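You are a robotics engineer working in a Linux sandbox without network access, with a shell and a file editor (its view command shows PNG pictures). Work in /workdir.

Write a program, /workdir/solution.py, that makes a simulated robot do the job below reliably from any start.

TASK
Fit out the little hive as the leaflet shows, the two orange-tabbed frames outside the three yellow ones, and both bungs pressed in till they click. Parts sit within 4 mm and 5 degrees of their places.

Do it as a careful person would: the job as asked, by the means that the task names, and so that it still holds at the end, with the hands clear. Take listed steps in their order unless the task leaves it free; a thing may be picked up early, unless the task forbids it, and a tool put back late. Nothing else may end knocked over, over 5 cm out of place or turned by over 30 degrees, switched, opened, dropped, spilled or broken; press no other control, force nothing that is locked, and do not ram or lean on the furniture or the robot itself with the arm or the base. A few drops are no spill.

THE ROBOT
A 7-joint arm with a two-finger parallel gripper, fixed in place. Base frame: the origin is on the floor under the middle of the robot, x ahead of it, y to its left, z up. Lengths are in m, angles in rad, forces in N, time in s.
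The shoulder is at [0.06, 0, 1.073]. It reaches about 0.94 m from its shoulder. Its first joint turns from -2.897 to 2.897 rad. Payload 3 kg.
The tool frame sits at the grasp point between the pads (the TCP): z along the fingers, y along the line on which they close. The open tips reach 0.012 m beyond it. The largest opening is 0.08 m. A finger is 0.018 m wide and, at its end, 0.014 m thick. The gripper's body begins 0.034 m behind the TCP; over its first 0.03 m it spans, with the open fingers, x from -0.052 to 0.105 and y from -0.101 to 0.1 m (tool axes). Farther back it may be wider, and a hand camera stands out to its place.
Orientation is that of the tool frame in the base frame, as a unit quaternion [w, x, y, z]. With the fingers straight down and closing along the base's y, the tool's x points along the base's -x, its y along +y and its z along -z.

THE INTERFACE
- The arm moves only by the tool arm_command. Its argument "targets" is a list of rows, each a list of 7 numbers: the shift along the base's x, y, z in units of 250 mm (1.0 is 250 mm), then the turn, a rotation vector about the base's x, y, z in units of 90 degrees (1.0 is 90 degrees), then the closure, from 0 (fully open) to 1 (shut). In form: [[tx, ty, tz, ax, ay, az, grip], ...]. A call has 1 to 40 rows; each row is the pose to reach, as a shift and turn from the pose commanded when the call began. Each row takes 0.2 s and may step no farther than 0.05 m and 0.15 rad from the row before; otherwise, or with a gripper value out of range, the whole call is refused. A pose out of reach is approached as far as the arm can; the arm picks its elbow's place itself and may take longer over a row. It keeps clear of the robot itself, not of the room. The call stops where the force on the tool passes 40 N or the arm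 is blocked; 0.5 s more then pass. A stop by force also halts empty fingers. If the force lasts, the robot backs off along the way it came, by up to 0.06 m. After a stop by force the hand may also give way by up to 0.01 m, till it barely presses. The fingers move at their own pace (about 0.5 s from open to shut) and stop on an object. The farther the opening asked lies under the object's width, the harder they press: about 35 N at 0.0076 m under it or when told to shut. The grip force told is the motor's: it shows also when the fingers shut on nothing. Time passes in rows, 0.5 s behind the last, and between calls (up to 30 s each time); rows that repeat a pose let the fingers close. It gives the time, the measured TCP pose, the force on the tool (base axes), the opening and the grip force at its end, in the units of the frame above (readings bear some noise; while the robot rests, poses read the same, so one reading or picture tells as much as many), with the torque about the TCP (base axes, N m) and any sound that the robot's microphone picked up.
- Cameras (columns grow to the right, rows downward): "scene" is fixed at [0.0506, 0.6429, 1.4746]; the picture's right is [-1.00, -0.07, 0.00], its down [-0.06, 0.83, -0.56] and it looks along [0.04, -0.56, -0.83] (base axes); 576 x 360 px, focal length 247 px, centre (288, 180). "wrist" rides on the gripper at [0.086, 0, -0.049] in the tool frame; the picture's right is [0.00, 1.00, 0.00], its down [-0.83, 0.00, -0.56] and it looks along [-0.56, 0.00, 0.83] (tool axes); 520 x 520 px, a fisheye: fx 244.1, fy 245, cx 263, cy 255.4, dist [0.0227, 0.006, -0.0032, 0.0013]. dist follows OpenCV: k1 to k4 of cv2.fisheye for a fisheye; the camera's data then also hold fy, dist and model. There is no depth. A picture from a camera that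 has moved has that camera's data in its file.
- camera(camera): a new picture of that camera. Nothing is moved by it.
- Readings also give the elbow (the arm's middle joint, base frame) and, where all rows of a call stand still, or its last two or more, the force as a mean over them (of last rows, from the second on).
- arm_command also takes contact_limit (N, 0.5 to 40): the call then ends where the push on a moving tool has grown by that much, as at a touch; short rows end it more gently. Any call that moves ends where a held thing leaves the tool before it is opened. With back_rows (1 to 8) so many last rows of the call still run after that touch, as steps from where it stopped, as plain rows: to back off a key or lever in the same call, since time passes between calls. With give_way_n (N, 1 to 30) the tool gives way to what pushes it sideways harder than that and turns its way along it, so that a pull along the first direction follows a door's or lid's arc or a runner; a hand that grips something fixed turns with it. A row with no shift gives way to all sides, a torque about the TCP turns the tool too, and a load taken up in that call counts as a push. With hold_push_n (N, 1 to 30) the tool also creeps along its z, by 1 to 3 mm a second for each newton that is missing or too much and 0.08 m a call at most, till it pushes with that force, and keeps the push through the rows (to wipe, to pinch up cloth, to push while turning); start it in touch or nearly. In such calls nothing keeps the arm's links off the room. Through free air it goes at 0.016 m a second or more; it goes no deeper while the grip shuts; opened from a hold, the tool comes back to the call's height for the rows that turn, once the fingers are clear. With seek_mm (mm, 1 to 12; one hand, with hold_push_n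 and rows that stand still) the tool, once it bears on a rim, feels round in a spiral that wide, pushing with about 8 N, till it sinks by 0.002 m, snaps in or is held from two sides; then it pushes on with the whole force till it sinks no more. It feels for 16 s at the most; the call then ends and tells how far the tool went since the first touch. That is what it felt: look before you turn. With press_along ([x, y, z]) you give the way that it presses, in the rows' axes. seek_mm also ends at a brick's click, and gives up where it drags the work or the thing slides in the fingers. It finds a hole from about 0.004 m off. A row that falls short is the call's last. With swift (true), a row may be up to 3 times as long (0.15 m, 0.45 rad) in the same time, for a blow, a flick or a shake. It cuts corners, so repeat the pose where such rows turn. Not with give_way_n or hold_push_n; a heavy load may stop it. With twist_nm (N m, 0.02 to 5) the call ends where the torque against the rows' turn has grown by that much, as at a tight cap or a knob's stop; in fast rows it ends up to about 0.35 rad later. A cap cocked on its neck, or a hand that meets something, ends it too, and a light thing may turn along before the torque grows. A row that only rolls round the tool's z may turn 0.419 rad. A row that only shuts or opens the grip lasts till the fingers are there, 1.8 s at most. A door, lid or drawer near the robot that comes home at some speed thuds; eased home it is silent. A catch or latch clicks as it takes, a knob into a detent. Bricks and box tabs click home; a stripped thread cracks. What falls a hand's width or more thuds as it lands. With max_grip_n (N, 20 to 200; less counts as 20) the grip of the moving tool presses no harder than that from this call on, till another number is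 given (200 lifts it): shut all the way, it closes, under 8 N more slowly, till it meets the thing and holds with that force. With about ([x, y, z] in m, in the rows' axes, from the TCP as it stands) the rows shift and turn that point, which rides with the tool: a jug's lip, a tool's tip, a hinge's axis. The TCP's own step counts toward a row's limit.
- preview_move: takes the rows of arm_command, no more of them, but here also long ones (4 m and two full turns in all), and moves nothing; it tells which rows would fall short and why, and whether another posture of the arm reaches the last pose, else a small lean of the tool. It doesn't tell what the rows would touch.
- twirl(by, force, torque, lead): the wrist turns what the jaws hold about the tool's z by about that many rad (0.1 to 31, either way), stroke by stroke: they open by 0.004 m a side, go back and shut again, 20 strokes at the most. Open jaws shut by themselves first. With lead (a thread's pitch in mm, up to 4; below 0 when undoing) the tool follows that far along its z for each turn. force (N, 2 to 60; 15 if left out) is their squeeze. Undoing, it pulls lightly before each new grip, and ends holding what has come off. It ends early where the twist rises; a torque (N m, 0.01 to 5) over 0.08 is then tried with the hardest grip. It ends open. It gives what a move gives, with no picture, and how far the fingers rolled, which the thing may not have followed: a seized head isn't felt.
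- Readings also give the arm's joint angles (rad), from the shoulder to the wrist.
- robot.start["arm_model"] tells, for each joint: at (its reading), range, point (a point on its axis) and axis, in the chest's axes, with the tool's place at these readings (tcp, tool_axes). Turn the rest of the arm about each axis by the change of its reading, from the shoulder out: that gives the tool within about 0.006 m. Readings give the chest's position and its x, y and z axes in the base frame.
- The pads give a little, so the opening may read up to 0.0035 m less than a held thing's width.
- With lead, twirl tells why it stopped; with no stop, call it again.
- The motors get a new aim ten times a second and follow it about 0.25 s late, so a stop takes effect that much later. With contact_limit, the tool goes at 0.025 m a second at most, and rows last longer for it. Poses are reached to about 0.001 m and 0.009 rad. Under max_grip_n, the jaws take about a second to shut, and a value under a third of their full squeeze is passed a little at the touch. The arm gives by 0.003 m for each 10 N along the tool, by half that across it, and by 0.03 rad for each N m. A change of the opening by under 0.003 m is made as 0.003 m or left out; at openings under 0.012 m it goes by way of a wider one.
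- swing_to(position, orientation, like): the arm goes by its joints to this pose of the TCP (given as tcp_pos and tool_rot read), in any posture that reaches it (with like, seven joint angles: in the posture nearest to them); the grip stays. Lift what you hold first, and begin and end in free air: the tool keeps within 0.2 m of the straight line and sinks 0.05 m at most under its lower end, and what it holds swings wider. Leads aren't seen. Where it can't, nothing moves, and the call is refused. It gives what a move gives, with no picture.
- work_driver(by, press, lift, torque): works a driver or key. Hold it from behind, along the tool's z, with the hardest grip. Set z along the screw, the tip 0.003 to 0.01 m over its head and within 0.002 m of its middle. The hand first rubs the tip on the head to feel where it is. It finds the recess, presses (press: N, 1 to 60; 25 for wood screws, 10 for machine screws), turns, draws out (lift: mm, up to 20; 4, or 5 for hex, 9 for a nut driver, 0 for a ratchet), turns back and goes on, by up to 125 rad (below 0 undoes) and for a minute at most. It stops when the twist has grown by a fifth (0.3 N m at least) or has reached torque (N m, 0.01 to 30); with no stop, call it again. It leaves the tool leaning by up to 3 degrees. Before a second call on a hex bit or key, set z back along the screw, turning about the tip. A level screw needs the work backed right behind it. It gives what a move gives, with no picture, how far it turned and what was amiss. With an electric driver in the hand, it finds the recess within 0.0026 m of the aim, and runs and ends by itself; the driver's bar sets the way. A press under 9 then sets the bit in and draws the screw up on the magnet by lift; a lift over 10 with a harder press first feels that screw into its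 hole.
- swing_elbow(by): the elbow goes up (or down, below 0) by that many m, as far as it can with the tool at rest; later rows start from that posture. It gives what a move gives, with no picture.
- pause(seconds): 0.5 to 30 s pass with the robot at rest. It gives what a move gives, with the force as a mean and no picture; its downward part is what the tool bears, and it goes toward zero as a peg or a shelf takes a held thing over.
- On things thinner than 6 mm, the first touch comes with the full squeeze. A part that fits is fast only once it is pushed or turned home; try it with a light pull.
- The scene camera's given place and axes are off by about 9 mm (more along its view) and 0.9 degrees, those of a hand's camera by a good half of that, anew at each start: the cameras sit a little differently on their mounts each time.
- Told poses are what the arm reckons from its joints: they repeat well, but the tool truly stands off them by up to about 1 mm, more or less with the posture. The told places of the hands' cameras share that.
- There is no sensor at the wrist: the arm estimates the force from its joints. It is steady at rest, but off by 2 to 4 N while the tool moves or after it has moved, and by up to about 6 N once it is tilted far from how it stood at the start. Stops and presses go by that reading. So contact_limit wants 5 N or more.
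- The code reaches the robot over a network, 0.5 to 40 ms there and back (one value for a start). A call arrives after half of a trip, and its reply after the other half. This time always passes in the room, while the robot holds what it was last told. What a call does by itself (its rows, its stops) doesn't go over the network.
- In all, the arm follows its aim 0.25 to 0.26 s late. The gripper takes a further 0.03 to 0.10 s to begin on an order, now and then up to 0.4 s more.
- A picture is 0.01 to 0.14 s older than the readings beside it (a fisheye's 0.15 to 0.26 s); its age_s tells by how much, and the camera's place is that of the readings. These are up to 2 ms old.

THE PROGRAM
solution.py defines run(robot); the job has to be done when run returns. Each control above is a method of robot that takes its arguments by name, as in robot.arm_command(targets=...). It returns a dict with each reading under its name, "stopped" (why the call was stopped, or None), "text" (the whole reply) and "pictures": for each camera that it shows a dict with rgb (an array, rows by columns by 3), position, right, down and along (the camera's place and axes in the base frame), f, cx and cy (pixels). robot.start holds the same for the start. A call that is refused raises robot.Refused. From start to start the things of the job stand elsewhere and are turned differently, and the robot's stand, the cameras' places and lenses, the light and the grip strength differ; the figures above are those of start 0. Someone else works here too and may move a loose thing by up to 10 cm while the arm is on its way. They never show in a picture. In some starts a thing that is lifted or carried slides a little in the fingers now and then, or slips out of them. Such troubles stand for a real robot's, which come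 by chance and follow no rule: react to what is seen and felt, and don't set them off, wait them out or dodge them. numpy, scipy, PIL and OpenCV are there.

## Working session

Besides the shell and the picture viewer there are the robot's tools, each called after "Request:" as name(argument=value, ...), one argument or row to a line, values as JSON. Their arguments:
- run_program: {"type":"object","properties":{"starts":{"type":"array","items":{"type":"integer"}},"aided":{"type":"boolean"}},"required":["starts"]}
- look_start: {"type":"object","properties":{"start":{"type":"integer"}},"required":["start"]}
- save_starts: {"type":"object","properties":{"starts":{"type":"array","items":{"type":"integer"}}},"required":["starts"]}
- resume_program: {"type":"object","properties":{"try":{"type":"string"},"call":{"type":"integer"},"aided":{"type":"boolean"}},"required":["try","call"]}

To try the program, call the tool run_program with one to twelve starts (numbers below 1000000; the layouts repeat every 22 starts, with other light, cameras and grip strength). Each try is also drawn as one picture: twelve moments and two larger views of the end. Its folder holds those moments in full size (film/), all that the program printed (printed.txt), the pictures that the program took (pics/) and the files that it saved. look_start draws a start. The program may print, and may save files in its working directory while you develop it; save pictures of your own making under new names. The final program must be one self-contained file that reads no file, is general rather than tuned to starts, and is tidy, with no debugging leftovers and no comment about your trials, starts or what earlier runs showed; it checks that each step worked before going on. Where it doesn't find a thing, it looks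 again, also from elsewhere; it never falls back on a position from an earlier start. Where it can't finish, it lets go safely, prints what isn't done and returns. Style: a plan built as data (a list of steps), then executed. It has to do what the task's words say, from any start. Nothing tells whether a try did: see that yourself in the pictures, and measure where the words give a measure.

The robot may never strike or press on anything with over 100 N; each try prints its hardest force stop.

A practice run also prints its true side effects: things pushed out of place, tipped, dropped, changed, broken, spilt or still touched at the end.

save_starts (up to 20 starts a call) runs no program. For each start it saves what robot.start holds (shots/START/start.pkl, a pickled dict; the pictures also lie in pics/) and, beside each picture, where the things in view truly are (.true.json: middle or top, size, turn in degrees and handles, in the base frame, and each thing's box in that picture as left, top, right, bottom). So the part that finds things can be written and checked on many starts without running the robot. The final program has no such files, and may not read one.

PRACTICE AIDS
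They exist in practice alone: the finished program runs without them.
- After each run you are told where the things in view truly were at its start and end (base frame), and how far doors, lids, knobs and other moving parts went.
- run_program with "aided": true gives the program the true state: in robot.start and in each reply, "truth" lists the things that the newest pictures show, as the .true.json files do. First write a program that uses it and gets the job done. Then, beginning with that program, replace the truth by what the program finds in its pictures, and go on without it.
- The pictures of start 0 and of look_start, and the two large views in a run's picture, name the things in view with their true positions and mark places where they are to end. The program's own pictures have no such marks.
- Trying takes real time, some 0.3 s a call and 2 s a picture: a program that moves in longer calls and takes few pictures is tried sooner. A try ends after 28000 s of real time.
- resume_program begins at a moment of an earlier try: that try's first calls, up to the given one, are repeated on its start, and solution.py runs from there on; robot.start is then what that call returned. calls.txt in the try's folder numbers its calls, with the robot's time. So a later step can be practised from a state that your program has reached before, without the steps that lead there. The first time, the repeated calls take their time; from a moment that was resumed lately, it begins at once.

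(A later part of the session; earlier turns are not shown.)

```bash
cd /workdir; cat src/b_models.py src/d_search.py
```

```text
# ---------------------------------------------------------------- the hand and the kit

PALM = Shape([
    ("hand", np.array([(a * x, b * y, z) for x, y, z in ((18, 96, -34), (22, 101, -42), (32, 101, -106))
                       for a in (-1, 1) for b in (-1, 1)], float)),
    box("hand", (-53, -20), 18, (-82, -45.5)),
    prism("hand", 1, (-14, 14), [(86, -47), (106, -59), (122, -80), (104, -92), (28, -106), (25, -90)]),
    prism("hand", 2, (-150, -106), [(-48, 48), (20, 102), (48, 48), (48, -48), (-50, -85), (-85, -50)]),
    box("hand", 62, 62, (-270, -150))], pitch=6)
FINGER = Shape([
    box("hand", 9, (0, 14), (-6, 12)),
    prism("hand", 0, (-10.5, 10.5), [(3, -6), (14, -6), (26, -22), (26, -34), (3, -34)])], pitch=3)

SPACERS = ((-110, -104), (-82, -75), (-53, -46), (-24, -17), (5, 12), (34, 41), (55, 60), (106, 110))
FRONT_PIECES = [box("wood", 45, (-102, -70), (2, 14)), box("white", (-93, -67), (-70.5, -70), (52, 80))]
HIVE_FRONT = Shape(FRONT_PIECES)
HIVE_BLOCK = Shape([box("blue", 123, 69, (0, 130))], pitch=20)
HIVE = Shape([
    box("wood", 124, 70, (0, 14)), *FRONT_PIECES,
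    *mirrored(0, box("blue", (118, 124), 70, (14, 131)), box("wood", (110, 118), 64, (14, 122)),
              box("metal", (26.5, 33), (-75.5, -70), (14, 50)),
              box("metal", (20, 33), (-78.5, -75.5), (14, 46))),
    *mirrored(1, box("blue", 118, (64, 70), (14, 131)), box("wood", 110, (59, 64), (14, 122)),
              box("wood", 110, (50, 59), (14, 96)),
              *[prism("wood", 1, (50, 59), [(a, 96), (a, 101), ((a + b) / 2, 105.5), (b, 101), (b, 96)])
                for a, b in SPACERS])], pitch=4)
SLOTS = (-93, -64, -35, -6, 23, 47.5, 83)


def frame_shape(tab, wax, thickness):
    return Shape([box("wood", 10, 58, (69.3, 79.7)), box(tab, 4.5, 15, (79.7, 94)),
                  *mirrored(1, box("wood", 7, (39, 45), (0, 69.3))), box("wood", 4.6, 39, (0, 6)),
                  box(wax, thickness / 2, 39, (6, 69.3))])


GRID = Shape([box("grey", 6, 58, (75.3, 85.7)), box("grey", 4.5, 15, (85.7, 100)), box("stripes", 1.5, 47, (0, 75.3))])
FEEDER = Shape([
    box("green", 19, 44, (0, 3)),
    *mirrored(0, box("green", (19, 21.8), 47, (0, 37.5))),
    *mirrored(1, box("green", 19, (44, 47), (0, 37.5)), box("green", 21.8, (47, 58), (27, 37.5)),
              box("green", 11.8, (44, 50), (37.5, 52)))])
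FLOAT = Shape([box("cork", 16.2, 41.5, (0, 12)), rod("cork", (6, 10), (6, 44), (4, 46))], pitch=2.5)
GATE = Shape([
    box("gold", 25.3, (-4, 0), (10, 50)),
    *[box("gold", (x - 2.5, x + 2.5), (-4, 0), (0.7, 10)) for x in (-23, -11.5, 0, 11.5, 23)],
    box("gold", 7.5, (-24, -4), (36, 50)), box("gold", 7.5, (-24, -14), (50, 66))], pitch=2)
CROWN = Shape([box("pine", 117, 63, (0, 8)), rod("cork", (12, 6), (12, 26), (8.5, 29)),
               *[rod("hole", (11, 7.9), (11, 8.1), x=x) for x in (-70, 70)]], pitch=4)
BUNG = Shape([rod("cork", (8.8, 0), (10.3, 2), (10.3, 7)),
              rod("red", (15, 7), (15, 19.5), (14.7, 20.7), (14.1, 21.8), (13, 23))], pitch=2)
ROOF = Shape([
    *mirrored(0, box("blue", (126, 131), 76.5, (0, 30))), *mirrored(1, box("blue", 126, (71.5, 76.5), (0, 30))),
    prism("blue", 0, (-131, 131), [(-76.5, 30), (76.5, 30), (0, 51)]),
    *mirrored(1, prism("slate", 0, (-135, 135), [(0, 51.3), (0, 54.3), (84, 32.5), (84, 29.5)]),
              prism("cork", 0, (-60, 60), [(0, 54.3), (0, 74), (7.7, 74), (7.7, 52.3)]))], pitch=3)
RACK = Shape([
    *mirrored(1, box("dark", 65, (120, 130), (0, 80))),
    *mirrored(0, box("dark", (51, 65), 120, (62, 80)), box("dark", (60, 65), 118, (80, 85.5)),
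              *[box("dark", (51, 60), (y - 4, y + 4), (80, 85.5)) for y in range(-114, 115, 38)])], pitch=4)
HOLDER = Shape([box("dark", 16, 35, (0, 6)), *mirrored(0, box("dark", (2.75, 12), 35, (6, 26)))], pitch=2.5)


def hand_parts(tool, opening):
    return [(PALM, tool), (FINGER, tool @ shift(y=opening / 2)),
            (FINGER, tool @ turn(z=np.pi) @ shift(y=opening / 2))]


def grounded(shape, pose, level=0.0):
    """The pose, raised or lowered till the shape's lowest corner is on the level."""
    return shift(z=level - apply(pose, shape.corners)[:, 2].min()) @ pose


def resting(shape, x=0, y=0):
    """The pose in which the shape, turned by so many degrees, lies on the level z = 0 with its middle over the origin."""
    pose = turn(x * DEG, y * DEG)
    return grounded(shape, shift(*-apply(pose, shape.middle)) @ pose)


@dataclass(eq=False)
class Grip:
    """Where the tool is in a thing's frame, how wide the thing is there, and how little the grip is liked.

    A grip that isn't square to the thing's faces will do for dragging only.  With no width, it presses on the top.
    """
    pose: np.ndarray
    width: float
    cost: float
    square: bool = True


def pinch(centre, azimuth, width, cost=0.0, backs=(0, 3), leans=range(-180, 180, 15)):
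    """The grips that close on this spot along a level line: from all round that line, camera to either side."""
    line = at(*centre) @ turn(z=(azimuth - 90) * DEG)
    return [Grip(line @ turn(y=np.pi + lean * DEG) @ turn(z=side) @ shift(z=-back * MM), width * MM, cost + 0.06 * back)
            for lean in leans for side in (0, np.pi) for back in backs]


def roof_drags():
    """Grips on the roof's handle, rolled over its farther top edge.  They reach where square grips don't."""
    grips = []
    for x, side, roll, lean in itertools.product((0, -48, 48), (-1, 1), (0, 8, 15, 22, 30), range(-40, 41, 10)):
        bite = 14 - 0.28 * roll
        width = (16 + bite * np.sin(roll * DEG)) / np.cos(roll * DEG)
        tip = 9 * abs(np.sin(lean * DEG)) + 12 * np.cos(lean * DEG)
        edge = at(x, 8 * side, 74) @ turn(x=side * roll * DEG)
        grips += [Grip(edge @ grip.pose, grip.width, 0.5 + abs(x) / 150 + roll / 15, square=False)
                  for grip in pinch((0, -side * width / 2, tip - bite), 90, width, 0, (0,), (lean,))]
    return grips


def odd_grips(shape, count=7000, most=450):
    """Grips on two opposite sides of any of the shape's pieces, from any side: for a thing that has fallen."""
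    random = np.random.default_rng(4)
    pad = np.array([(x, 0, z) for x in np.linspace(-8, 8, 6) for z in np.linspace(-5, 11, 6)]) * MM
    grips = []
    for (colour, corners), axis in itertools.product(zip(shape.colours, shape.pieces), range(3)):
        low, high = corners.min(0), corners.max(0)
        width = high[axis] - low[axis]
        if not 5.5 * MM < width < 70 * MM or colour == "comb":
            continue
        line = np.eye(3)[axis] * random.choice([-1, 1], (count, 1))
        along = unit(np.cross(line, random.normal(size=(count, 3))))
        places = np.where(line, (low + high) / 2, random.uniform(low - 8 * MM, high + 8 * MM, (count, 3)))
        poses = np.tile(np.eye(4), (count, 1, 1))
        poses[:, :3] = np.stack([np.cross(line, along), line, along, places], -1)
        one, two = (shape.distance(apply_each(poses, pad + (0, side * (width / 2 - MM), 0))) < 0 for side in (-1, 1))
        bites = (one & two).mean(1)
        fingers = np.vstack([apply(pose, finger.outline) for finger, pose in hand_parts(np.eye(4), width + 3 * MM)[1:]])
        fitting = (Grip(pose, width, 2 * max(0.6 - bite, 0) + np.linalg.norm(apply(inv(pose), shape.balance)[::2]) / 0.15)
                   for pose, bite in zip(poses, bites)
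                   if bite > 0.2 and shape.distance(apply(pose, fingers)).min() > 0.5 * MM
                   and gap((PALM, pose), (shape, np.eye(4))) > 2 * MM)
        grips += itertools.islice(fitting, most)
    return grips


@dataclass
class Kind:
    """A sort of thing.

    colours: what it is told by.  lies: how it is turned when at rest, the handiest way first.  stowed: how it is kept.
    twins: the turns that leave it looking the same.  long: it shows little of how it lies along the fingers' x.
    """
    shape: Shape
    colours: tuple
    grips: list = field(default_factory=list)
    lies: tuple = ((0, 0),)
    stowed: list = field(default_factory=list)
    twins: list = field(default_factory=lambda: [np.eye(4), turn(z=np.pi)])
    round: bool = False
    long: bool = False

    @cached_property
    def rests(self):
        return [resting(self.shape, *angles) for angles in self.lies]

    @cached_property
    def all_grips(self):
        return self.grips + [replace(grip, cost=grip.cost + 0.5) for grip in odd_grips(self.shape)]

    @cached_property
    def landings(self):
        """The ways to set it down: (rest, tilted pose from which it drops into that rest, cost)."""
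        landings = []
        for (rank, rest), twin in itertools.product(enumerate(self.rests), self.twins):
            if not any(np.allclose((rest @ twin)[2], other[2], atol=0.01) for other, _, _ in landings):
                landings.append((rest @ twin, rest @ twin, 0.2 * rank))
                for axis in np.array([(1, 0), (-1, 0), (0, 1), (0, -1)]) * DEG:
                    tilted = [grounded(self.shape, turn(*(axis * angle)) @ rest @ twin) for angle in range(0, 91, 5)]
                    rising = np.diff([apply(pose, self.shape.balance)[2] for pose in tilted]) > 0
                    safe = int(0.62 * np.argmin(np.r_[rising, False]))
                    landings += [(rest @ twin, tilted[k], 0.2 * rank + 0.3 + 0.1 * k) for k in range(2, safe + 1, 2)]
        return landings

    def same(self, a, b, distance, angle):
        """Whether two poses are alike, twins aside."""
        if np.linalg.norm(apply(a, self.shape.middle) - apply(b, self.shape.middle)) > distance:
            return False
        if self.round:
            return a[:3, 2] @ b[:3, 2] > np.cos(angle)
        return apart(self.nearest(a, b), b)[1] < angle

    def nearest(self, pose, other):
        """The twin of the pose that is turned most like the other."""
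        return max((pose @ twin for twin in self.twins), key=lambda twin: np.trace(twin[:3, :3].T @ other[:3, :3]))


def hanging_kind(shape, colours, lies):
    top = shape.high[2] / MM
    return Kind(shape, colours, pinch((0, 0, top - 1.3), 90, 30), lies, [at(0, 0, 104 - top)])


KINDS = {
    "hive": Kind(HIVE, ("blue",), [g for y in (-64.5, 64.5) for g in pinch((0, y, 120), 90, 11, 0, (0,), (-15, 0, 15))],
                 twins=[np.eye(4)]),
    "rack": Kind(RACK, ("dark",)),
    "holder": Kind(HOLDER, ("dark",)),
    "orange frame": hanging_kind(frame_shape("orange", "comb", 14), ("orange", "wood"), ((0, 0), (0, 87.5))),
    "yellow frame": hanging_kind(frame_shape("yellow", "sheet", 2), ("yellow", "wood"), ((0, 0), (0, 87.5))),
    "grid": hanging_kind(GRID, ("grey",), ((0, 86.6),)),
    "feeder": Kind(FEEDER, ("green",),
                   pinch((0, 45.5, 51), 0, 24) + pinch((0, -45.5, 51), 0, 24) + pinch((0, 0, 28), 0, 44),
                   ((0, 0), (0, 90))),
    "float": Kind(FLOAT, ("cork",),
                  [g for azimuth in (0, 45, 90, 135) for g in pinch((0, 0, 39), azimuth, 12, 0.2 * (azimuth != 90), (0, 4, 9))],
                  ((0, 0), (0, 90), (0, 109))),
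    "gate": Kind(GATE, ("gold",),
                 pinch((0, -19, 62), 0, 15, 0, (0, 3, 6), range(-60, 100, 5))
                 + pinch((0, -11, 61.5), 0, 15, 0.3, (0,), (-105, -90, -75))
                 + [g for z in (40, 30, 18) for g in pinch((0, -2, z), 0, 51, (40 - z) / 50, (0, 4))]
                 + [Grip(at(0, 0, 25) @ turn(x=-np.pi / 2) @ g.pose, g.width, g.cost) for g in pinch((0, 0, 0), 90, 50, 0.6)],
                 ((90, 0), (61, 0), (-90, 0)), twins=[np.eye(4)]),
    "crown board": Kind(CROWN, ("pine",),
                        [g for azimuth in (0, 45, 90, 135)
                         for g in pinch((0, 0, 22), azimuth, 24, 0.3 * (azimuth != 0), leans=range(-45, 46, 15))]),
    "bung": Kind(BUNG, ("red",),
                 [g for azimuth in range(0, 180, 10) for g in pinch((0, 0, 21.5), azimuth, 30, 0, (0, 2), range(-180, 180, 10))],
                 ((0, 0), (48.5, 0), (90, 0), (180, 0)), twins=[turn(z=a * DEG) for a in range(0, 360, 40)], round=True),
    "roof": Kind(ROOF, ("slate", "cork"), pinch((0, 0, 68), 90, 16, 0, (0, 2), range(-40, 41, 10)) + roof_drags(),
                 long=True),
}
KNOB_GRIPS = pinch((0, 0, 144), 90, 24, 0, (0,), (-15, 0, 15))


# ---------------------------------------------------------------- finding things

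# log(red/green), log(blue/green) and log(green), each against the table's; then how much they vary.
TINTS = {
    "table": (0.01, 0.0, -0.05, 0.038, 0.038, 0.4),
    "blue": (-0.35, 0.28, 0.3, 0.09, 0.08, 0.45),
    "green": (-0.4, -0.2, -0.6, 0.14, 0.14, 0.7),
    "red": (0.76, 0.06, -0.4, 0.17, 0.08, 0.45),
    "orange": (0.53, -0.29, -0.15, 0.12, 0.1, 0.45),
    "comb": (0.45, -0.47, -0.4, 0.11, 0.11, 0.65),
    "yellow": (0.01, -0.54, 0.55, 0.06, 0.13, 0.38),
    "sheet": (0.04, -0.43, 0.3, 0.065, 0.1, 0.7),
    "gold": (0.19, -0.46, 0.15, 0.1, 0.13, 0.5),
    "cork": (0.14, -0.22, 0.3, 0.065, 0.06, 0.45),
    "pine": (0.03, -0.125, 0.72, 0.06, 0.06, 0.22),
    "wood": (0.09, -0.16, 0.15, 0.07, 0.07, 0.6),
    "slate": (-0.085, 0.1, 0.43, 0.04, 0.05, 0.25),
    "grey": (-0.07, 0.07, 0.3, 0.055, 0.07, 0.5),
    "white": (-0.11, 0.12, 0.9, 0.05, 0.07, 0.25),
    "dark": (-0.16, 0.055, -0.6, 0.06, 0.06, 0.5),
    "stripes": (0.0, 0.0, 0.0, 0.03, 0.03, 0.3),
}


def strangeness(view, colour, table_rgb):
    """For each pixel, how far its tint is from that material's: the square of the distance, in spreads."""
    if colour == "stripes":
        light = np.log(view.image.mean(2) + 8)
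        ripple = np.clip(400 * np.abs(light - cv2.GaussianBlur(light, (0, 0), 2)), 0, 100)
        return np.float32((100 - cv2.medianBlur(np.uint8(ripple), 11)) / 15) ** 2
    logs = np.log((view.image / table_rgb + 0.05) / 1.05)
    tint = np.dstack([logs[..., 0] - logs[..., 1], logs[..., 2] - logs[..., 1], logs[..., 1]])
    return (((tint - TINTS[colour][:3]) / TINTS[colour][3:]) ** 2).sum(2).astype(np.float32)


def likeness(view, pixels, colour, table_rgb):
    """For each of the pixels, how much it looks like that material: 0 to 1."""
    if colour not in view.likeness:
        own, table = (strangeness(view, c, table_rgb) for c in (colour, "table"))
        view.likeness[colour] = np.uint8(0.5 + 255 * np.clip(0.5 + (table - own) / 4, 0, 1) / (1 + (own / 7) ** 3))
    return view.sample(pixels, view.likeness[colour]) / 255


def colour_share(shape, pose, views, table_rgb, others=(), only=None):
    """How much of the thing's visible surface has the colour that it should have."""
    values = []
    for view in views:
        eye = apply(inv(pose), view.eye)
        sight = unit(eye - shape.face)
        index = np.flatnonzero(((sight * shape.normal).sum(1) > 0.3) & np.isin(shape.face_colour, only or list(TINTS)))
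        index = index[::1 + len(index) // 400]
        index = index[view.shows(apply(pose, shape.face[index]), others)]
        index = index[~shape.hides(eye, shape.face[index] + 0.5 * MM * sight[index])]
        for colour in set(shape.face_colour[index]):
            pixels = view.pixels(apply(pose, shape.face[index[shape.face_colour[index] == colour]]))
            values += list(likeness(view, pixels[None], colour, table_rgb)[0])
    return np.sum(values) / (len(values) + 3)


def stencil(shape, rest, colours):
    """Points of the resting thing that show from above, and points beside it: (place, colour, weight)."""
    random = np.random.default_rng(2)
    above = apply(inv(rest), np.array([0, 0, 50.0]))
    top = np.flatnonzero((shape.normal @ rest[2, :3] > 0.6) & np.isin(shape.face_colour, colours))
    top = top[~shape.hides(above, shape.face[top] + 0.5 * MM * rest[2, :3])]
    marks = []
    for colour in set(shape.face_colour[top]):
        points = apply(rest, shape.face[top[shape.face_colour[top] == colour]])
        inside = points[random.permutation(len(points))[:60]]
        angles = random.uniform(0, 2 * np.pi, 1500)
        beside = points[random.integers(len(points), size=1500)] + 12 * MM * np.c_[np.cos(angles), np.sin(angles), 0 * angles]
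        beside = beside[cKDTree(points[:, :2]).query(beside[:, :2])[0] > 7 * MM][:60]
        marks += [(p, colour, 1 / len(inside)) for p in inside] + [(p, colour, -0.7 / len(beside)) for p in beside]
    count = len(set(shape.face_colour[top]))
    return [(p, colour, weight / count) for p, colour, weight in marks]


def likely_poses(kind, rests, views, table, table_rgb, area, others, count):
    """The resting poses within the area (low and high corner) that the colours speak for most."""
    cell, layer = 4 * MM, 7 * MM
    rim = int(kind.shape.radius / cell) + 6
    xs, ys = (np.arange(low - rim * cell, high + rim * cell, cell) for low, high in zip(*area))
    floor = np.stack(np.meshgrid(xs, ys, [0.0], indexing="ij"), -1).reshape(-1, 3)
    maps = {}

    def votes(colour, level):
        if (colour, level) not in maps:
            points = floor + (0, 0, table + level * layer)
            total, weight = np.zeros(len(points)), np.full(len(points), 0.3)
            for view in views:
                near = np.minimum((0.35 / np.linalg.norm(points - view.eye, axis=1)) ** 2, 2) * view.shows(points, others)
                pixels = view.pixels(points).reshape(len(xs), len(ys), 2)
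                total += near * likeness(view, pixels, colour, table_rgb).ravel()
                weight += near
            maps[colour, level] = (total / weight).reshape(len(xs), len(ys)).astype(np.float32)
        return maps[colour, level]

    peaks = []
    for rest in rests:
        marks = stencil(kind.shape, rest, kind.colours)
        round_ = kind.round and abs(rest[2, 2]) > 0.99
        for yaw in [0.0] if round_ else np.arange(0, 2 * np.pi, min(12 * DEG, 7 * MM / kind.shape.radius)):
            score = np.zeros((len(xs) - 2 * rim, len(ys) - 2 * rim), np.float32)
            places = apply(turn(z=yaw), np.array([mark[0] for mark in marks]))
            for (x, y, z), (_, colour, weight) in zip(places, marks):
                i, j = rim + round(x / cell), rim + round(y / cell)
                score += np.float32(weight) * votes(colour, round(z / layer))[i:i + len(score), j:j + score.shape[1]]
            best = (score >= cv2.dilate(score, np.ones((7, 7)))) & (score > 0.12)
            peaks += [(score[i, j], shift(xs[i + rim], ys[j + rim], table) @ turn(z=yaw) @ rest)
                      for i, j in np.argwhere(best)]
    poses = []
    for _, pose in sorted(peaks, key=lambda peak: -peak[0])[:400]:
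        if len(poses) < count and not any(kind.same(pose, other, 15 * MM, 20 * DEG) for other in poses):
            poses.append(pose)
    return poses


class Clues:
    """The colours and edges in a view that the known things don't account for."""
    BLURS = (5.0, 3.0, 1.5)

    def __init__(self, view, colours, known, table, table_rgb):
        self.view = view
        size = view.rgb.shape[1::-1]
        rays = view.rays(np.dstack(np.meshgrid(*[np.arange(0.5, n, 2) for n in size])))
        ends = (view.eye + rays * np.minimum((view.eye[2] - table) / np.maximum(-rays[..., 2:], 1e-3), 1)).reshape(-1, 3)
        expected = np.full(len(ends), "table", object)
        for shape, pose in known:
            share, piece = shape.first_hit(apply(inv(pose), view.eye), apply(inv(pose), ends))
            ends = view.eye + share[:, None] * (ends - view.eye)
            expected[share < 1] = shape.colours[piece[share < 1]]

        def picture(values):
            return cv2.resize(np.float32(values).reshape(rays.shape[:2]), size, interpolation=cv2.INTER_NEAREST)

        def density(colour):
            return (1 + strangeness(view, colour, table_rgb) / 8) ** -5.5 / np.prod(TINTS[colour][3:]) / 1000

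        self.depth = picture(np.linalg.norm(ends - view.eye, axis=1) * view.shows(ends))
        usual = 0.004 + np.max([density(colour) * cv2.dilate(picture(expected == colour), np.ones((3, 3)))
                                for colour in set(expected) & set(TINTS)], 0)
        own = np.array([0.005 + density(colour) for colour in colours], np.float32)
        self.evidence = np.float16((own - usual) / (own + usual))
        self.grain = self._grain(known)

    def _grain(self, known):
        """The edges as vectors, whose angle is twice the edge's: one picture for each blur."""
        image = self.view.image
        slope = cv2.Sobel(image, -1, 0, 1, scale=0.25) - 1j * cv2.Sobel(image, -1, 1, 0, scale=0.25)
        grain = (slope ** 2).sum(2) / ((np.abs(slope) ** 2).sum(2) + (7 + 0.09 * image.mean(2)) ** 2)
        explained = np.zeros(grain.shape, np.uint8)
        for shape, pose in known:
            index = visible_edges(shape, pose, self.view)
            for along in (-MM, 0, MM):
                row, column, shown = self.spots(apply(pose, shape.edge[index] + along * shape.tangent[index]))
                explained[row[shown], column[shown]] = 1
        grain[(cv2.dilate(explained, np.ones((3, 3))) > 0) | (self.depth == 0)] = 0
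        blurred = (blur * gaussian_filter(grain, blur) for blur in self.BLURS)
        return [np.int8(np.round(127 * np.array([one.real, one.imag]) / np.maximum(np.abs(one), 1))) for one in blurred]

    def spots(self, points):
        """The row and column of each point, and whether it shows at all."""
        column, row = np.moveaxis(np.clip(self.view.pixels(points) + 0.5, 0, len(self.depth) - 1).astype(int), -1, 0)
        return row, column, np.linalg.norm(points - self.view.eye, axis=-1) < self.depth[row, column] + 4 * MM

    def colour(self, points, colours):
        """For points with these colours (by number): the evidence from -1 to 1, and whether they show at all."""
        row, column, shown = self.spots(points)
        return self.evidence[colours, row, column] * shown, shown

    def edge(self, points, ahead, sharpness):
        """For edge points, each with a point a little ahead on its edge: the evidence from -1 to 1."""
        row, column, shown = self.spots(points)
        along = (self.view.pixels(ahead) - self.view.pixels(points)) @ (1, 1j) + 1e-9
        twice, (x, y) = along / along.conj(), self.grain[sharpness][:, row, column]
        return (x * twice.real + y * twice.imag) / 127 * shown


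class Hunt:
    """The search for a thing that may lie in any way, within a box (low and high corner)."""
    CELL = 4 * MM
    # What colours and edges count for a pose, and what overlap and hovering (per m) count against it.
    COLOUR, EDGE, OVERLAP, HOVER = 2.0, 3.0, 1.5, 10.0

    def __init__(self, kind, views, known, table, table_rgb, bounds):
        self.kind, self.shape, self.bounds = kind, kind.shape, bounds
        self.random = np.random.default_rng(3)
        self.colours = sorted(set(self.shape.face_colour) & set(TINTS))
        self.clues = [Clues(view, self.colours, known, table, table_rgb) for view in views]
        self.ways = unit(self.random.normal(size=(250, 3)))
        self.exposed = np.array([np.maximum(self.shape.normal @ way, 0)
                                 * ~self.shape.hides(self.shape.middle + 0.3 * way, self.shape.face + 0.5 * MM * way)
                                 for way in self.ways])
        self.outlined = np.array([self.shape.shows_edges(self.shape.middle + 0.3 * way) for way in self.ways])
        xs, ys, zs = axes = [np.arange(low, high, self.CELL) for low, high in bounds.T]
        self.solid = np.tile(zs < table - 2 * MM, (len(xs), len(ys), 1))
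        for shape, pose in known:
            corners = apply(pose, shape.corners)
            i, j, k = (slice(*np.searchsorted(axis, (span.min(), span.max()))) for axis, span in zip(axes, corners.T))
            for x, solid in zip(xs[i], self.solid[i, j, k]):
                cells = np.stack(np.broadcast_arrays(x, ys[j, None], zs[k]), -1)
                solid |= shape.distance(apply(inv(pose), cells)) < -1.5 * MM
        self.air = distance_transform_cdt(~self.solid).astype(np.uint8)

    def marks(self, count):
        """Some of the thing's face points, a fair number of each colour, with colours and weights; and some edge points."""
        faces = [np.flatnonzero(self.shape.face_colour == colour) for colour in self.colours]
        shares = np.sqrt([len(face) for face in faces])
        picked = [self.random.permutation(face)[:int(count * share / shares.sum()) + 1] for face, share in zip(faces, shares)]
        sizes = [len(some) for some in picked]
        return (np.concatenate(picked), np.repeat(range(len(faces)), sizes), np.repeat(shares / shares.sum() / sizes, sizes),
                self.random.permutation(len(self.shape.edge))[:count])

    def score(self, poses, marks, sharpness=2):
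        """How much the clues speak for each pose, less what of the thing would be inside others or in the air."""
        index, colours, weights, rim = marks
        points, edge = apply_each(poses, self.shape.face[index]), apply_each(poses, self.shape.edge[rim])
        ahead = apply_each(poses, self.shape.edge[rim] + MM * self.shape.tangent[rim])
        total = 0
        for clues in self.clues:
            eye = np.einsum("nij,ni->nj", poses[:, :3, :3], clues.view.eye - poses[:, :3, 3]) - self.shape.middle
            way = (eye @ self.ways.T).argmax(1)
            total += self.COLOUR * (self.exposed[:, index][way] * clues.colour(points, colours)[0]) @ weights
            total += self.EDGE * (self.outlined[:, rim][way] * clues.edge(edge, ahead, sharpness)).mean(1)
        inside = self.solid[self.cell(points)] @ weights
        afloat = self.air[self.cell(edge)].min(1) * self.CELL
        return total / len(self.clues) - self.OVERLAP * inside - self.HOVER * np.maximum(afloat - 10 * MM, 0)

    def cell(self, points):
        cells = np.clip((points - self.bounds[0]) / self.CELL + 0.5, 0, np.array(self.solid.shape) - 1)
        return tuple(np.moveaxis(cells.astype(int), -1, 0))

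    def agreement(self, spots):
        """For each colour and spot, how much the views agree that the colour is there."""
        seen = [clues.colour(spots, np.arange(len(self.colours))[:, None]) for clues in self.clues]
        return sum(np.float32(evidence) for evidence, _ in seen) / (0.7 + sum(shown for _, shown in seen))

    def guesses(self, count):
        """Poses that put some point of the thing where its colour shows in all views."""
        spots = self.bounds[0] + np.argwhere(~self.solid[::2, ::2]) * (2, 2, 1) * self.CELL
        merit = np.hstack([self.agreement(some) for some in np.array_split(spots, 30)]).clip(0).astype(float) ** 6 + 1e-12
        poses = np.tile(np.eye(4), (count, 1, 1))
        poses[:, :3, :3] = Rotation.random(count, random_state=self.random).as_matrix()
        index, colours, *_ = self.marks(300)
        anchors = self.random.integers(len(index), size=count)
        for colour, row in enumerate(merit):
            some = colours[anchors] == colour
            poses[some, :3, 3] = (self.random.choice(spots, some.sum(), p=row / row.sum())
                                  - np.einsum("nij,nj->ni", poses[some, :3, :3], self.shape.face[index[anchors[some]]]))
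        return poses

    def varied(self, poses, count, size):
        """For each pose: itself, some that are turned over, and others at random around it."""
        steps = np.tile(np.eye(4), (len(poses), count, 1, 1))
        scale = size * self.random.uniform(0.2, 1, (len(poses), count, 1))
        turns = self.random.normal(0, 20 * DEG, (len(poses), count, 3)) * scale
        turns[:, 1:4] = np.eye(3) * self.random.choice([np.pi, np.pi / 2, -np.pi / 2], (len(poses), 3, 1))
        steps[..., :3, :3] = Rotation.from_rotvec(turns.reshape(-1, 3)).as_matrix().reshape(-1, count, 3, 3)
        steps[..., :3, 3] = (self.random.normal(0, 0.2 * self.shape.radius, turns.shape) * scale
                             + self.shape.middle - steps[..., :3, :3] @ self.shape.middle)
        steps[:, 0] = np.eye(4)
        return poses[:, None] @ steps

    def best(self, count):
        """The likeliest poses, unlike each other."""
        poses = self.guesses(12000)
        marks = self.marks(50)
        scores = np.concatenate([self.score(some, marks, 0) for some in np.split(poses, 12)])
        for keep, size, marks, sharpness in ((240, 1, 70, 0), (120, 0.7, 90, 0), (60, 0.4, 130, 1), (30, 0.25, 200, 1),
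                                             (count, 0.12, 300, 2)):
            poses, marks = self.unlike(poses[np.argsort(-scores)], keep), self.marks(marks)
            for _ in range(3):
                tries = self.varied(poses, 14 + 480 // keep, size)
                table = np.concatenate([self.score(some, marks, sharpness)
                                        for some in np.array_split(tries.reshape(-1, 4, 4), 4)]).reshape(len(poses), -1)
                poses, scores = tries[np.arange(len(poses)), table.argmax(1)], table.max(1)
        return list(poses)

    def unlike(self, poses, count):
        """The first so many poses, leaving out those that are much like an earlier one."""
        poses = poses[:4 * count]
        middles = poses[:, :3, :3] @ self.shape.middle + poses[:, :3, 3]
        alike = cdist(middles, middles) < 0.2 * self.shape.radius
        for axis in [2] if self.kind.round else [2, 0]:
            cosines = poses[:, :3, axis] @ poses[:, :3, axis].T
            alike &= (cosines if axis == 2 or len(self.kind.twins) == 1 else np.abs(cosines)) > np.cos(14 * DEG)
        kept = []
        for k in range(len(poses)):
            if len(kept) < count and not alike[k, kept].any():
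                kept.append(k)
        return poses[kept]
```

```bash
cd /workdir; cat src/h_job.py src/i_plan.py
```

```text
# ---------------------------------------------------------------- doing a step

ATTEMPTS = 14
INSERTIONS = 12
TIDY_MOVES = 5
# What is tried in turn while a part meets something on its way in: shifts (mm) and a turn (degrees) at the seat.
NUDGES = [(0, 0, 0), (0, 0, 0), (0, 1.4, 0), (0, -1.4, 0), (-1.6, 0, 0), (1.6, 0, 0), (0, 0, 0.6), (0, 0, -0.6),
          (2, 2, 0), (-2, -2, 0), (2, -2, 0), (-2, 2, 0)]


def away_from_touch(shape, seat, tipping):
    """A part that meets a rim is tipped up on that side.  The level direction away from there, if the tipping shows."""
    axis = seat[:3, :3] @ rotvec(tipping)
    away = np.array([axis[1], -axis[0], 0])
    return unit(away) if np.ptp(apply(seat, shape.corners) @ away) > 3.6 * MM else None


class Job:
    """Takes, carries and fits the parts, and checks each of these."""

    def __init__(self, robot, plan):
        self.arm = Arm(robot)
        self.bench = Bench(self.arm)
        self.planner = Planner(self.bench)
        self.plan, self.done, self.tidy_moves = plan, {}, TIDY_MOVES
        self.taken = self.way = self.origin = None

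    def todo(self):
        return [step for step in self.plan if step not in self.done]

    def base(self, step):
        return self.bench.named(step.base)[0]

    def do(self, step):
        """Carry out a step, unless earlier ones turn out to want doing again."""
        log("==", step.words, self.arm.reply["time_s"]) #DEV
        if step.covers and not self.review():
            return
        for _ in range(ATTEMPTS):
            thing, way = self.choose(step)
            log("  way", thing.name, way.final, way.drag, lean_of(thing.pose @ way.grip.pose) / DEG, lean_of(way.goal @ way.grip.pose) / DEG, way.grip.width / MM, way.opening / MM, way.goal[:3, 3] / MM, np.arccos(way.goal[2, 2].clip(-1, 1)) / DEG, way.grip in thing.kind.grips) #DEV
            try:
                self.bring(thing, way, step)
            except Trouble as trouble:
                print(f"{step.words}: {trouble}")
                log("  TROUBLE", trouble) #DEV
                self.recover(thing)
                if thing.name == step.part and not step.press and self.near_seat(thing, step):
                    self.check(thing, step)
            if step in self.done:
                return
        raise Trouble(f"no success in {ATTEMPTS} attempts")

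    def choose(self, step):
        """The next thing to move, and how.  If the hive has to move, it had best do so before it is covered."""
        bench, todo = self.bench, self.todo()
        way = self.planner.hive_move(todo if step.covers else [step], todo)
        if way:
            return bench.hive, way
        move = (step.covers or len(todo) == 1) and self.tidy_moves and self.planner.homeward(todo)
        if move:
            self.tidy_moves -= 1
            return move
        for look_again in (False, True):
            loose = [thing for thing in bench.named(step.part) if not thing.fitted]
            if not loose:
                loose = [Thing(step.part, bench.hive.pose)]
                bench.find_again(loose[0])
                bench.things += loose
            elif look_again:
                self.planner.failures.clear()
                thing = self.taken if self.taken in loose else loose[0]
                bench.find_again(thing)
                self.locate_neighbours(thing)
            ways = [(thing, way) for thing in loose for way in [self.planner.next_move(thing, step)] if way]
            if ways:
                return min(ways, key=lambda pair: (pair[0] is not self.taken, not pair[1].final, pair[1].cost))
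        for thing in loose:
            way = self.planner.coaxing(thing)
            if way:
                return thing, way
        raise Trouble(f"there is no way to bring the {step.part} to its place")

    def bring(self, thing, way, step):
        """Move the thing that way, unless a last look shows that the way has to be planned anew."""
        base, measured = self.base(step), way.final and step.blind
        seat, on_top = inv(base.pose) @ way.goal, thing.middle[2] > apply(base.pose, base.shape.high)[2]
        if measured and not (self.measure(base, on_top) and self.measure(thing)):
            return
        if not self.hover(thing, way, 3 * MM if measured else 0):
            return
        if not way.grip.width:
            return self.coax(thing, way)
        self.take(thing, way)
        if way.final:
            self.put_in(thing, way.grip, seat, step)
            if not self.check(thing, step):
                raise Trouble(f"the {thing.name} does not sit in its place")
        else:
            (self.drag if way.drag else self.put_down)(thing, way)
            self.locate(thing)

    def locate(self, thing):
        if not self.bench.confirm(thing, [self.bench.look_at(thing)]):
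            self.bench.find_again(thing)

    def locate_neighbours(self, thing):
        """A thing that fell may have pushed others aside."""
        for other in self.bench.things:
            if other is not thing and other.kind.grips and not other.fitted \
                    and gap((thing.shape, thing.pose), (other.shape, other.pose), 50 * MM) < 50 * MM:
                try:
                    self.locate(other)
                except Trouble as trouble:
                    print(trouble)

    def measure(self, thing, covered=False):
        """Get the thing's pose as exactly as can be.  False if it had to be looked for; a covered thing never is."""
        if self.bench.confirm(thing, self.bench.look_around(thing), 2.5 * MM) or covered:
            return True
        self.bench.find_again(thing)
        return False

    def hover(self, thing, way, slack):
        """Go above the grip, and see whether the thing is still where the way was planned from."""
        arm, bench, planned = self.arm, self.bench, thing.pose
        arm.asked = way.opening
        over = bench.above(raised(thing.pose @ way.grip.pose, 50 * MM))
        bench.go_to(over)
        if not bench.confirm(thing, [bench.look()], slack=slack):
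            self.locate(thing)
        if not thing.kind.same(planned, thing.pose, 8 * MM, 8 * DEG):
            return False
        thing.pose = thing.kind.nearest(thing.pose, planned)
        if apart(arm.tool, over)[0] > 5 * MM:
            bench.go_to(over)
        return True

    def take(self, thing, way):
        arm, bench, grip = self.arm, self.bench, way.grip
        tool = thing.pose @ grip.pose
        self.taken, self.way, self.origin = thing, way, thing.pose
        arm.settle(raised(tool, arm.tool[2, 3] - tool[2, 3]))
        if arm.lower(tool, 25 * MM) > 3 * MM:
            log("   met at", off(tool, arm.tool), arm.reply["force"], arm.reply["wrist_torque"]) #DEV
            self.planner.failures.append(tool)
            raise Trouble(f"the hand met something on its way to the {thing.name}")
        if thing.kind.long and lengthwise(thing.shape, thing.pose, bench.look()) > 9 * MM:
            self.planner.failures.append(tool)
            raise Trouble(f"the {thing.name} is no longer where it was")
        arm.set_opening(0.0 if grip.square else grip.width - 2.5 * MM)
        log("   grip", arm.opening / MM, arm.reply["grip_force"], off(tool, arm.tool)) #DEV
        if not self.holds() or arm.opening > grip.width + 3 * MM:
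            arm.set_opening(way.opening)
            self.planner.failures.append(tool)
            raise Trouble(f"the fingers missed the {thing.name}")
        bench.held, bench.in_hand = thing, inv(grip.pose)
        for out in self.planner.way_out(thing, grip):
            log("   out", out[:3, 3] / MM) #DEV
            arm.feel(out @ arm.tool, 15.0)
            self.must_hold()

    def carry_over(self, goal):
        """Bring the held thing straight above the goal, and look at it there."""
        self.bench.go_to(self.bench.above(raised(goal @ inv(self.bench.in_hand), 20 * MM)))
        self.must_hold()
        return self.bench.look()

    def holds(self):
        return self.arm.opening > max(self.way.grip.width - 5 * MM, 1.2 * MM)

    def must_hold(self):
        if not self.holds():
            raise Trouble(f"the {self.bench.held.name} slipped out of the fingers")

    def sink(self, goal, gently, beyond):
        """Lower the held thing to the goal, and a little beyond if it isn't borne there.  Returns the height left."""
        arm, tool = self.arm, goal @ inv(self.bench.in_hand)
        arm.settle(raised(tool, arm.tool[2, 3] - tool[2, 3]))
        left = arm.lower(raised(tool, -beyond), gently + beyond) - beyond
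        self.must_hold()
        return left

    def release(self):
        """Open as far as there is room, and rise."""
        arm, bench, thing = self.arm, self.bench, self.bench.held
        grip = Grip(inv(bench.in_hand), self.way.grip.width, 0)
        bench.moved(thing, arm.tool @ bench.in_hand)
        bench.held = None
        arm.set_opening(self.planner.opening(thing, thing.pose, grip, MARGINS[1:]) or grip.width + 2.5 * MM)
        arm.move(raised(arm.tool, 25 * MM), 0.01)
        self.rise()

    def rise(self):
        self.arm.move(self.bench.above(self.arm.tool), rest=2)

    def put_down(self, thing, way):
        self.carry_over(way.goal)
        left = self.sink(way.goal, 15 * MM, 1.0 * MM)
        log("   put down", left / MM) #DEV
        if left > 6 * MM:
            raise Trouble(f"something is in the way of the {thing.name}")
        self.release()
        self.bench.moved(thing, way.rest)

    def drag(self, thing, way):
        arm, start, goal = self.arm, self.arm.tool, way.goal
        tool = goal @ inv(thing.pose) @ start
        distance, angle = apart(start, tool)
        count = int(max(distance / (4.5 * MM), angle / (1.5 * DEG))) + 2
        path = [pose @ inv(thing.pose) @ start for pose in poses_between(thing.pose, goal, count)[1:]]
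        arm.run(path + [tool] * 2, contact_limit=22.0)
        log("   dragged", off(tool, arm.tool), arm.reply["force"], arm.opening / MM) #DEV
        self.bench.in_hand = inv(start) @ thing.pose
        self.release()
        level = turned_up(thing.pose, goal[2, :3], thing.shape.middle)
        self.bench.moved(thing, grounded(thing.shape, level, self.bench.table))

    def coax(self, thing, way):
        """Press the shut fingers on the thing, and draw it along."""
        arm, tool = self.arm, thing.pose @ way.grip.pose
        arm.set_opening(0.0)
        arm.settle(raised(tool, arm.tool[2, 3] - tool[2, 3]))
        if arm.lower(raised(tool, -12 * MM), 25 * MM) < 16 * MM:
            log("   coax touch", off(tool, arm.tool), arm.reply["force"]) #DEV
            path = poses_between(arm.tool, way.goal @ inv(thing.pose) @ arm.tool, 37)
            arm.run([arm.tool] * 3 + path, hold_push_n=12.0 if thing.big else 6.0, press_along=[0, 0, -1])
            log("   coaxed", off(way.goal @ way.grip.pose, arm.tool), arm.reply["force"]) #DEV
        arm.move(raised(arm.tool, 25 * MM), 0.01)
        self.let_go()
        arm.set_opening(0.08)
        self.bench.moved(thing, way.goal)
        self.locate(thing)

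    def put_in(self, thing, grip, seat, step):
        """Lower the held thing to the pose `seat` in its base's frame, and let go."""
        bench, base = self.bench, self.base(step)
        fall = (seat - step.seat)[2, 3]
        self.arm.clicked = False
        nudges, nudge = iter(NUDGES), None
        for _ in range(INSERTIONS):
            before = bench.in_hand
            view = self.carry_over(base.pose @ seat)
            away = None if nudge is None else away_from_touch(thing.shape, seat, inv(before) @ bench.in_hand)
            nudge = np.array(next(nudges), float) if away is None else nudge + 0.9 * away
            if not step.blind and not self.sight(base, view):
                continue
            goal = base.pose @ at(*nudge[:2], 0) @ seat @ turn(z=nudge[2] * DEG)
            hand = hand_parts(goal @ inv(bench.in_hand), grip.width - 2 * MM)
            if not bench.load_shows or bench.room(hand, thing) < -2.5 * MM:
                raise Trouble(f"the {thing.name} has shifted too far in the fingers")
            free = step.entry - fall + 4 * MM
            if step.aside and self.sink(raised(goal, free) @ shift(y=-step.aside), 0, 0) > 3 * MM:
                continue
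            left = self.sink(goal, free, 0.0 if fall > MM else 2 * MM)
            log("   left", nudge, left / MM, self.arm.reply["force"], self.arm.reply["wrist_torque"]) #DEV
            if step.blind and left > 3 * MM: keep = bench.in_hand; bench.look(); log("   goal", goal[:3, 3] / MM, heading(goal) / DEG); bench.in_hand = keep #DEV
            if step.press and left < 10 * MM:
                self.arm.press()
                left = (self.arm.tool @ bench.in_hand - goal)[2, 3]
                log("   pressed", left / MM, self.arm.clicked) #DEV
            if left < step.home or step.press and self.arm.clicked:
                return self.release()
        raise Trouble(f"the {thing.name} does not go in")

    def sight(self, base, view):
        """Correct the pose of what takes the part.  False if it had to be looked for."""
        hive = self.bench.hive
        if any(self.bench.confirm(thing, [view], 3 * MM) for thing in dict.fromkeys([base, hive])):
            return True
        self.bench.find_again(hive)
        return False

    def near_seat(self, thing, step):
        return thing.kind.same(thing.pose, self.base(step).pose @ step.seat, 5 * MM, 6 * DEG)

    def sits(self, thing, step, views):
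        """Whether the views show the thing in the step's seat."""
        kind = thing.kind
        seat = kind.nearest(self.base(step).pose @ step.seat, thing.pose)
        spread = np.array([1.5 * DEG, 1.5 * DEG, 1.5 * DEG * (not kind.round), 1.5 * MM, 1.5 * MM, 3 * MM])
        pose, share = fit(kind.shape, seat, views, seat @ shift(*kind.shape.middle), spread, self.bench.screens(thing))
        log("   sits", thing.name, share, off(seat, pose)) #DEV
        sunk = np.clip((seat - pose)[2, 3], 0, 3 * MM)
        thing.pose = seat
        return share > 0.35 and kind.same(raised(pose, sunk), seat, 3.5 * MM, 4.5 * DEG)

    def check(self, thing, step):
        """See that the part sits in its place; if the first look doesn't show that, look from the best place."""
        bench, views = self.bench, []
        thing.pose = thing.kind.nearest(self.base(step).pose @ step.seat, thing.pose)
        for from_here in (not step.fall, False):
            views.append(bench.look() if from_here else bench.look_at(thing, upright=True, unlike=views))
            if not step.blind:
                bench.confirm(self.base(step), views, 2 * MM)
            if self.sits(thing, step, views):
                self.done[step], thing.fitted = thing, True
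                return True
        return False

    def review(self):
        """Before the hive is covered: whether all its parts still sit.  The steps of the others are to do again."""
        bench, count = self.bench, len(self.done)
        views = bench.look_around(bench.hive)
        if not bench.confirm(bench.hive, views):
            bench.find_again(bench.hive)
            views = bench.look_around(bench.hive)
        for step, thing in list(self.done.items()):
            if not self.sits(thing, step, views) and not self.check(thing, step):
                print(f"{step.words}: the {thing.name} has left its place")
                del self.done[step]
                thing.fitted = False
                bench.find_again(thing)
        return len(self.done) == count

    def put_back(self):
        """Lower the held thing to where it was taken, as level as the arm can; else right where it is."""
        arm, bench = self.arm, self.bench
        tools = poses_between(self.origin @ inv(bench.in_hand), self.origin @ self.way.grip.pose, 6)
        goal = tools[arm.reach.solve(tools)[1].argmax()] @ bench.in_hand
        try:
            self.carry_over(goal)
        except Trouble:
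            self.must_hold()
            goal = grounded(bench.held.shape, arm.tool @ bench.in_hand, bench.table)
        self.sink(goal, 0.1, 1.0 * MM)

    def let_go(self):
        """Put back what the hand still holds, and rise with open fingers."""
        arm, bench = self.arm, self.bench
        if bench.held and self.holds() and not self.way.drag:
            try:
                self.put_back()
            except Trouble as trouble:
                print(f"On the way back: {trouble}")
        if bench.held and self.holds():
            self.release()
        elif bench.held:
            bench.moved(bench.held, arm.tool @ bench.in_hand)
            bench.held = None
        self.rise()
        arm.asked = 0.08

    def recover(self, thing):
        """After trouble: free the hand and find out where the thing is now."""
        self.let_go()
        self.bench.find_again(thing, [self.origin] if thing is self.taken else [])

    def stand_clear(self):
        self.let_go()
        self.arm.move(raised(self.arm.tool, 50 * MM))


# ---------------------------------------------------------------- the job

@dataclass(eq=False)
class Step:
    """One part and its seat in the frame of the thing that takes it.

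    entry: how high above its seat the part is free.  blind: the part hides its seat from the camera.
    lean: how far the hand may lean.  aside: how far the part keeps off the wall down to its entry.
    slant: how it leans on its way in.  fall: how far it may slide home by itself.  press: it has to click.
    home: how close to its seat it has to be felt.
    covers: it hides the parts that went in before.  at_need: looser figures, for when there is no way otherwise.
    """
    words: str
    part: str
    base: str
    seat: np.ndarray
    entry: float
    blind: bool = False
    lean: float = 21 * DEG
    aside: float = 0.0
    slant: float = 0.0
    fall: float = 0.0
    home: float = 3 * MM
    press: bool = False
    covers: bool = False
    at_need: dict = field(default_factory=dict)


LEANING = {"lean": 50 * DEG, "fall": 10 * MM}
PLAN = [
    Step("orange frame in slot 1", "orange frame", "hive", at(-93, 0, 26), 82 * MM, at_need=LEANING),
    Step("orange frame in slot 5", "orange frame", "hive", at(23, 0, 26), 82 * MM, at_need=LEANING),
    Step("yellow frame in slot 2", "yellow frame", "hive", at(-64, 0, 26), 82 * MM, at_need=LEANING),
    Step("yellow frame in slot 3", "yellow frame", "hive", at(-35, 0, 26), 82 * MM, at_need=LEANING),
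    Step("yellow frame in slot 4", "yellow frame", "hive", at(-6, 0, 26), 82 * MM, at_need=LEANING),
    Step("grid beside the frames", "grid", "hive", at(47.5, 0, 20), 88 * MM, at_need=LEANING),
    Step("feeder behind the grid", "feeder", "hive", at(82.4, 0, 68), 40 * MM),
    Step("float in the feeder", "float", "feeder", at(0, 0, 4), 38 * MM, home=10 * MM),
    Step("gate in front of the entrance", "gate", "hive", at(0, -70.3, 14), 39 * MM,
         lean=41 * DEG, aside=8 * MM, slant=2.5 * DEG, fall=20 * MM, at_need={"lean": 56 * DEG}),
    Step("crown board on the hive", "crown board", "hive", at(0, 0, 122), 12 * MM, blind=True, covers=True),
    Step("first bung pressed in", "bung", "crown board", at(-70, 0, 1), 10 * MM, press=True),
    Step("second bung pressed in", "bung", "crown board", at(70, 0, 1), 10 * MM, press=True),
    Step("roof on top", "roof", "hive", at(0, 0, 118), 38 * MM, blind=True, lean=41 * DEG),
]


def run(robot):
    job = Job(robot, PLAN)
    try:
        job.bench.survey()
        for _ in range(2 * len(PLAN)):
            if job.todo():
                import pickle; pickle.dump(dict(things=[(t.name, t.pose, t.fitted) for t in job.bench.things], mount=job.bench.mount, table=job.bench.table, rgb=job.bench.table_rgb, ground=job.bench.ground, time=job.arm.reply["time_s"], asked=job.arm.asked, reach=job.arm.reach.__dict__), open(f"state{PLAN.index(job.todo()[0])}.pkl", "wb")) #DEV
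                job.do(job.todo()[0])
    except Trouble as trouble:
        print(f"Stopped: {trouble}.")
    try:
        job.stand_clear()
    except Trouble as trouble:
        print(f"The hand could not stand clear: {trouble}.")
    print(f"Not done: {'; '.join(step.words for step in job.todo())}." if job.todo() else "The hive is fitted out.")
```

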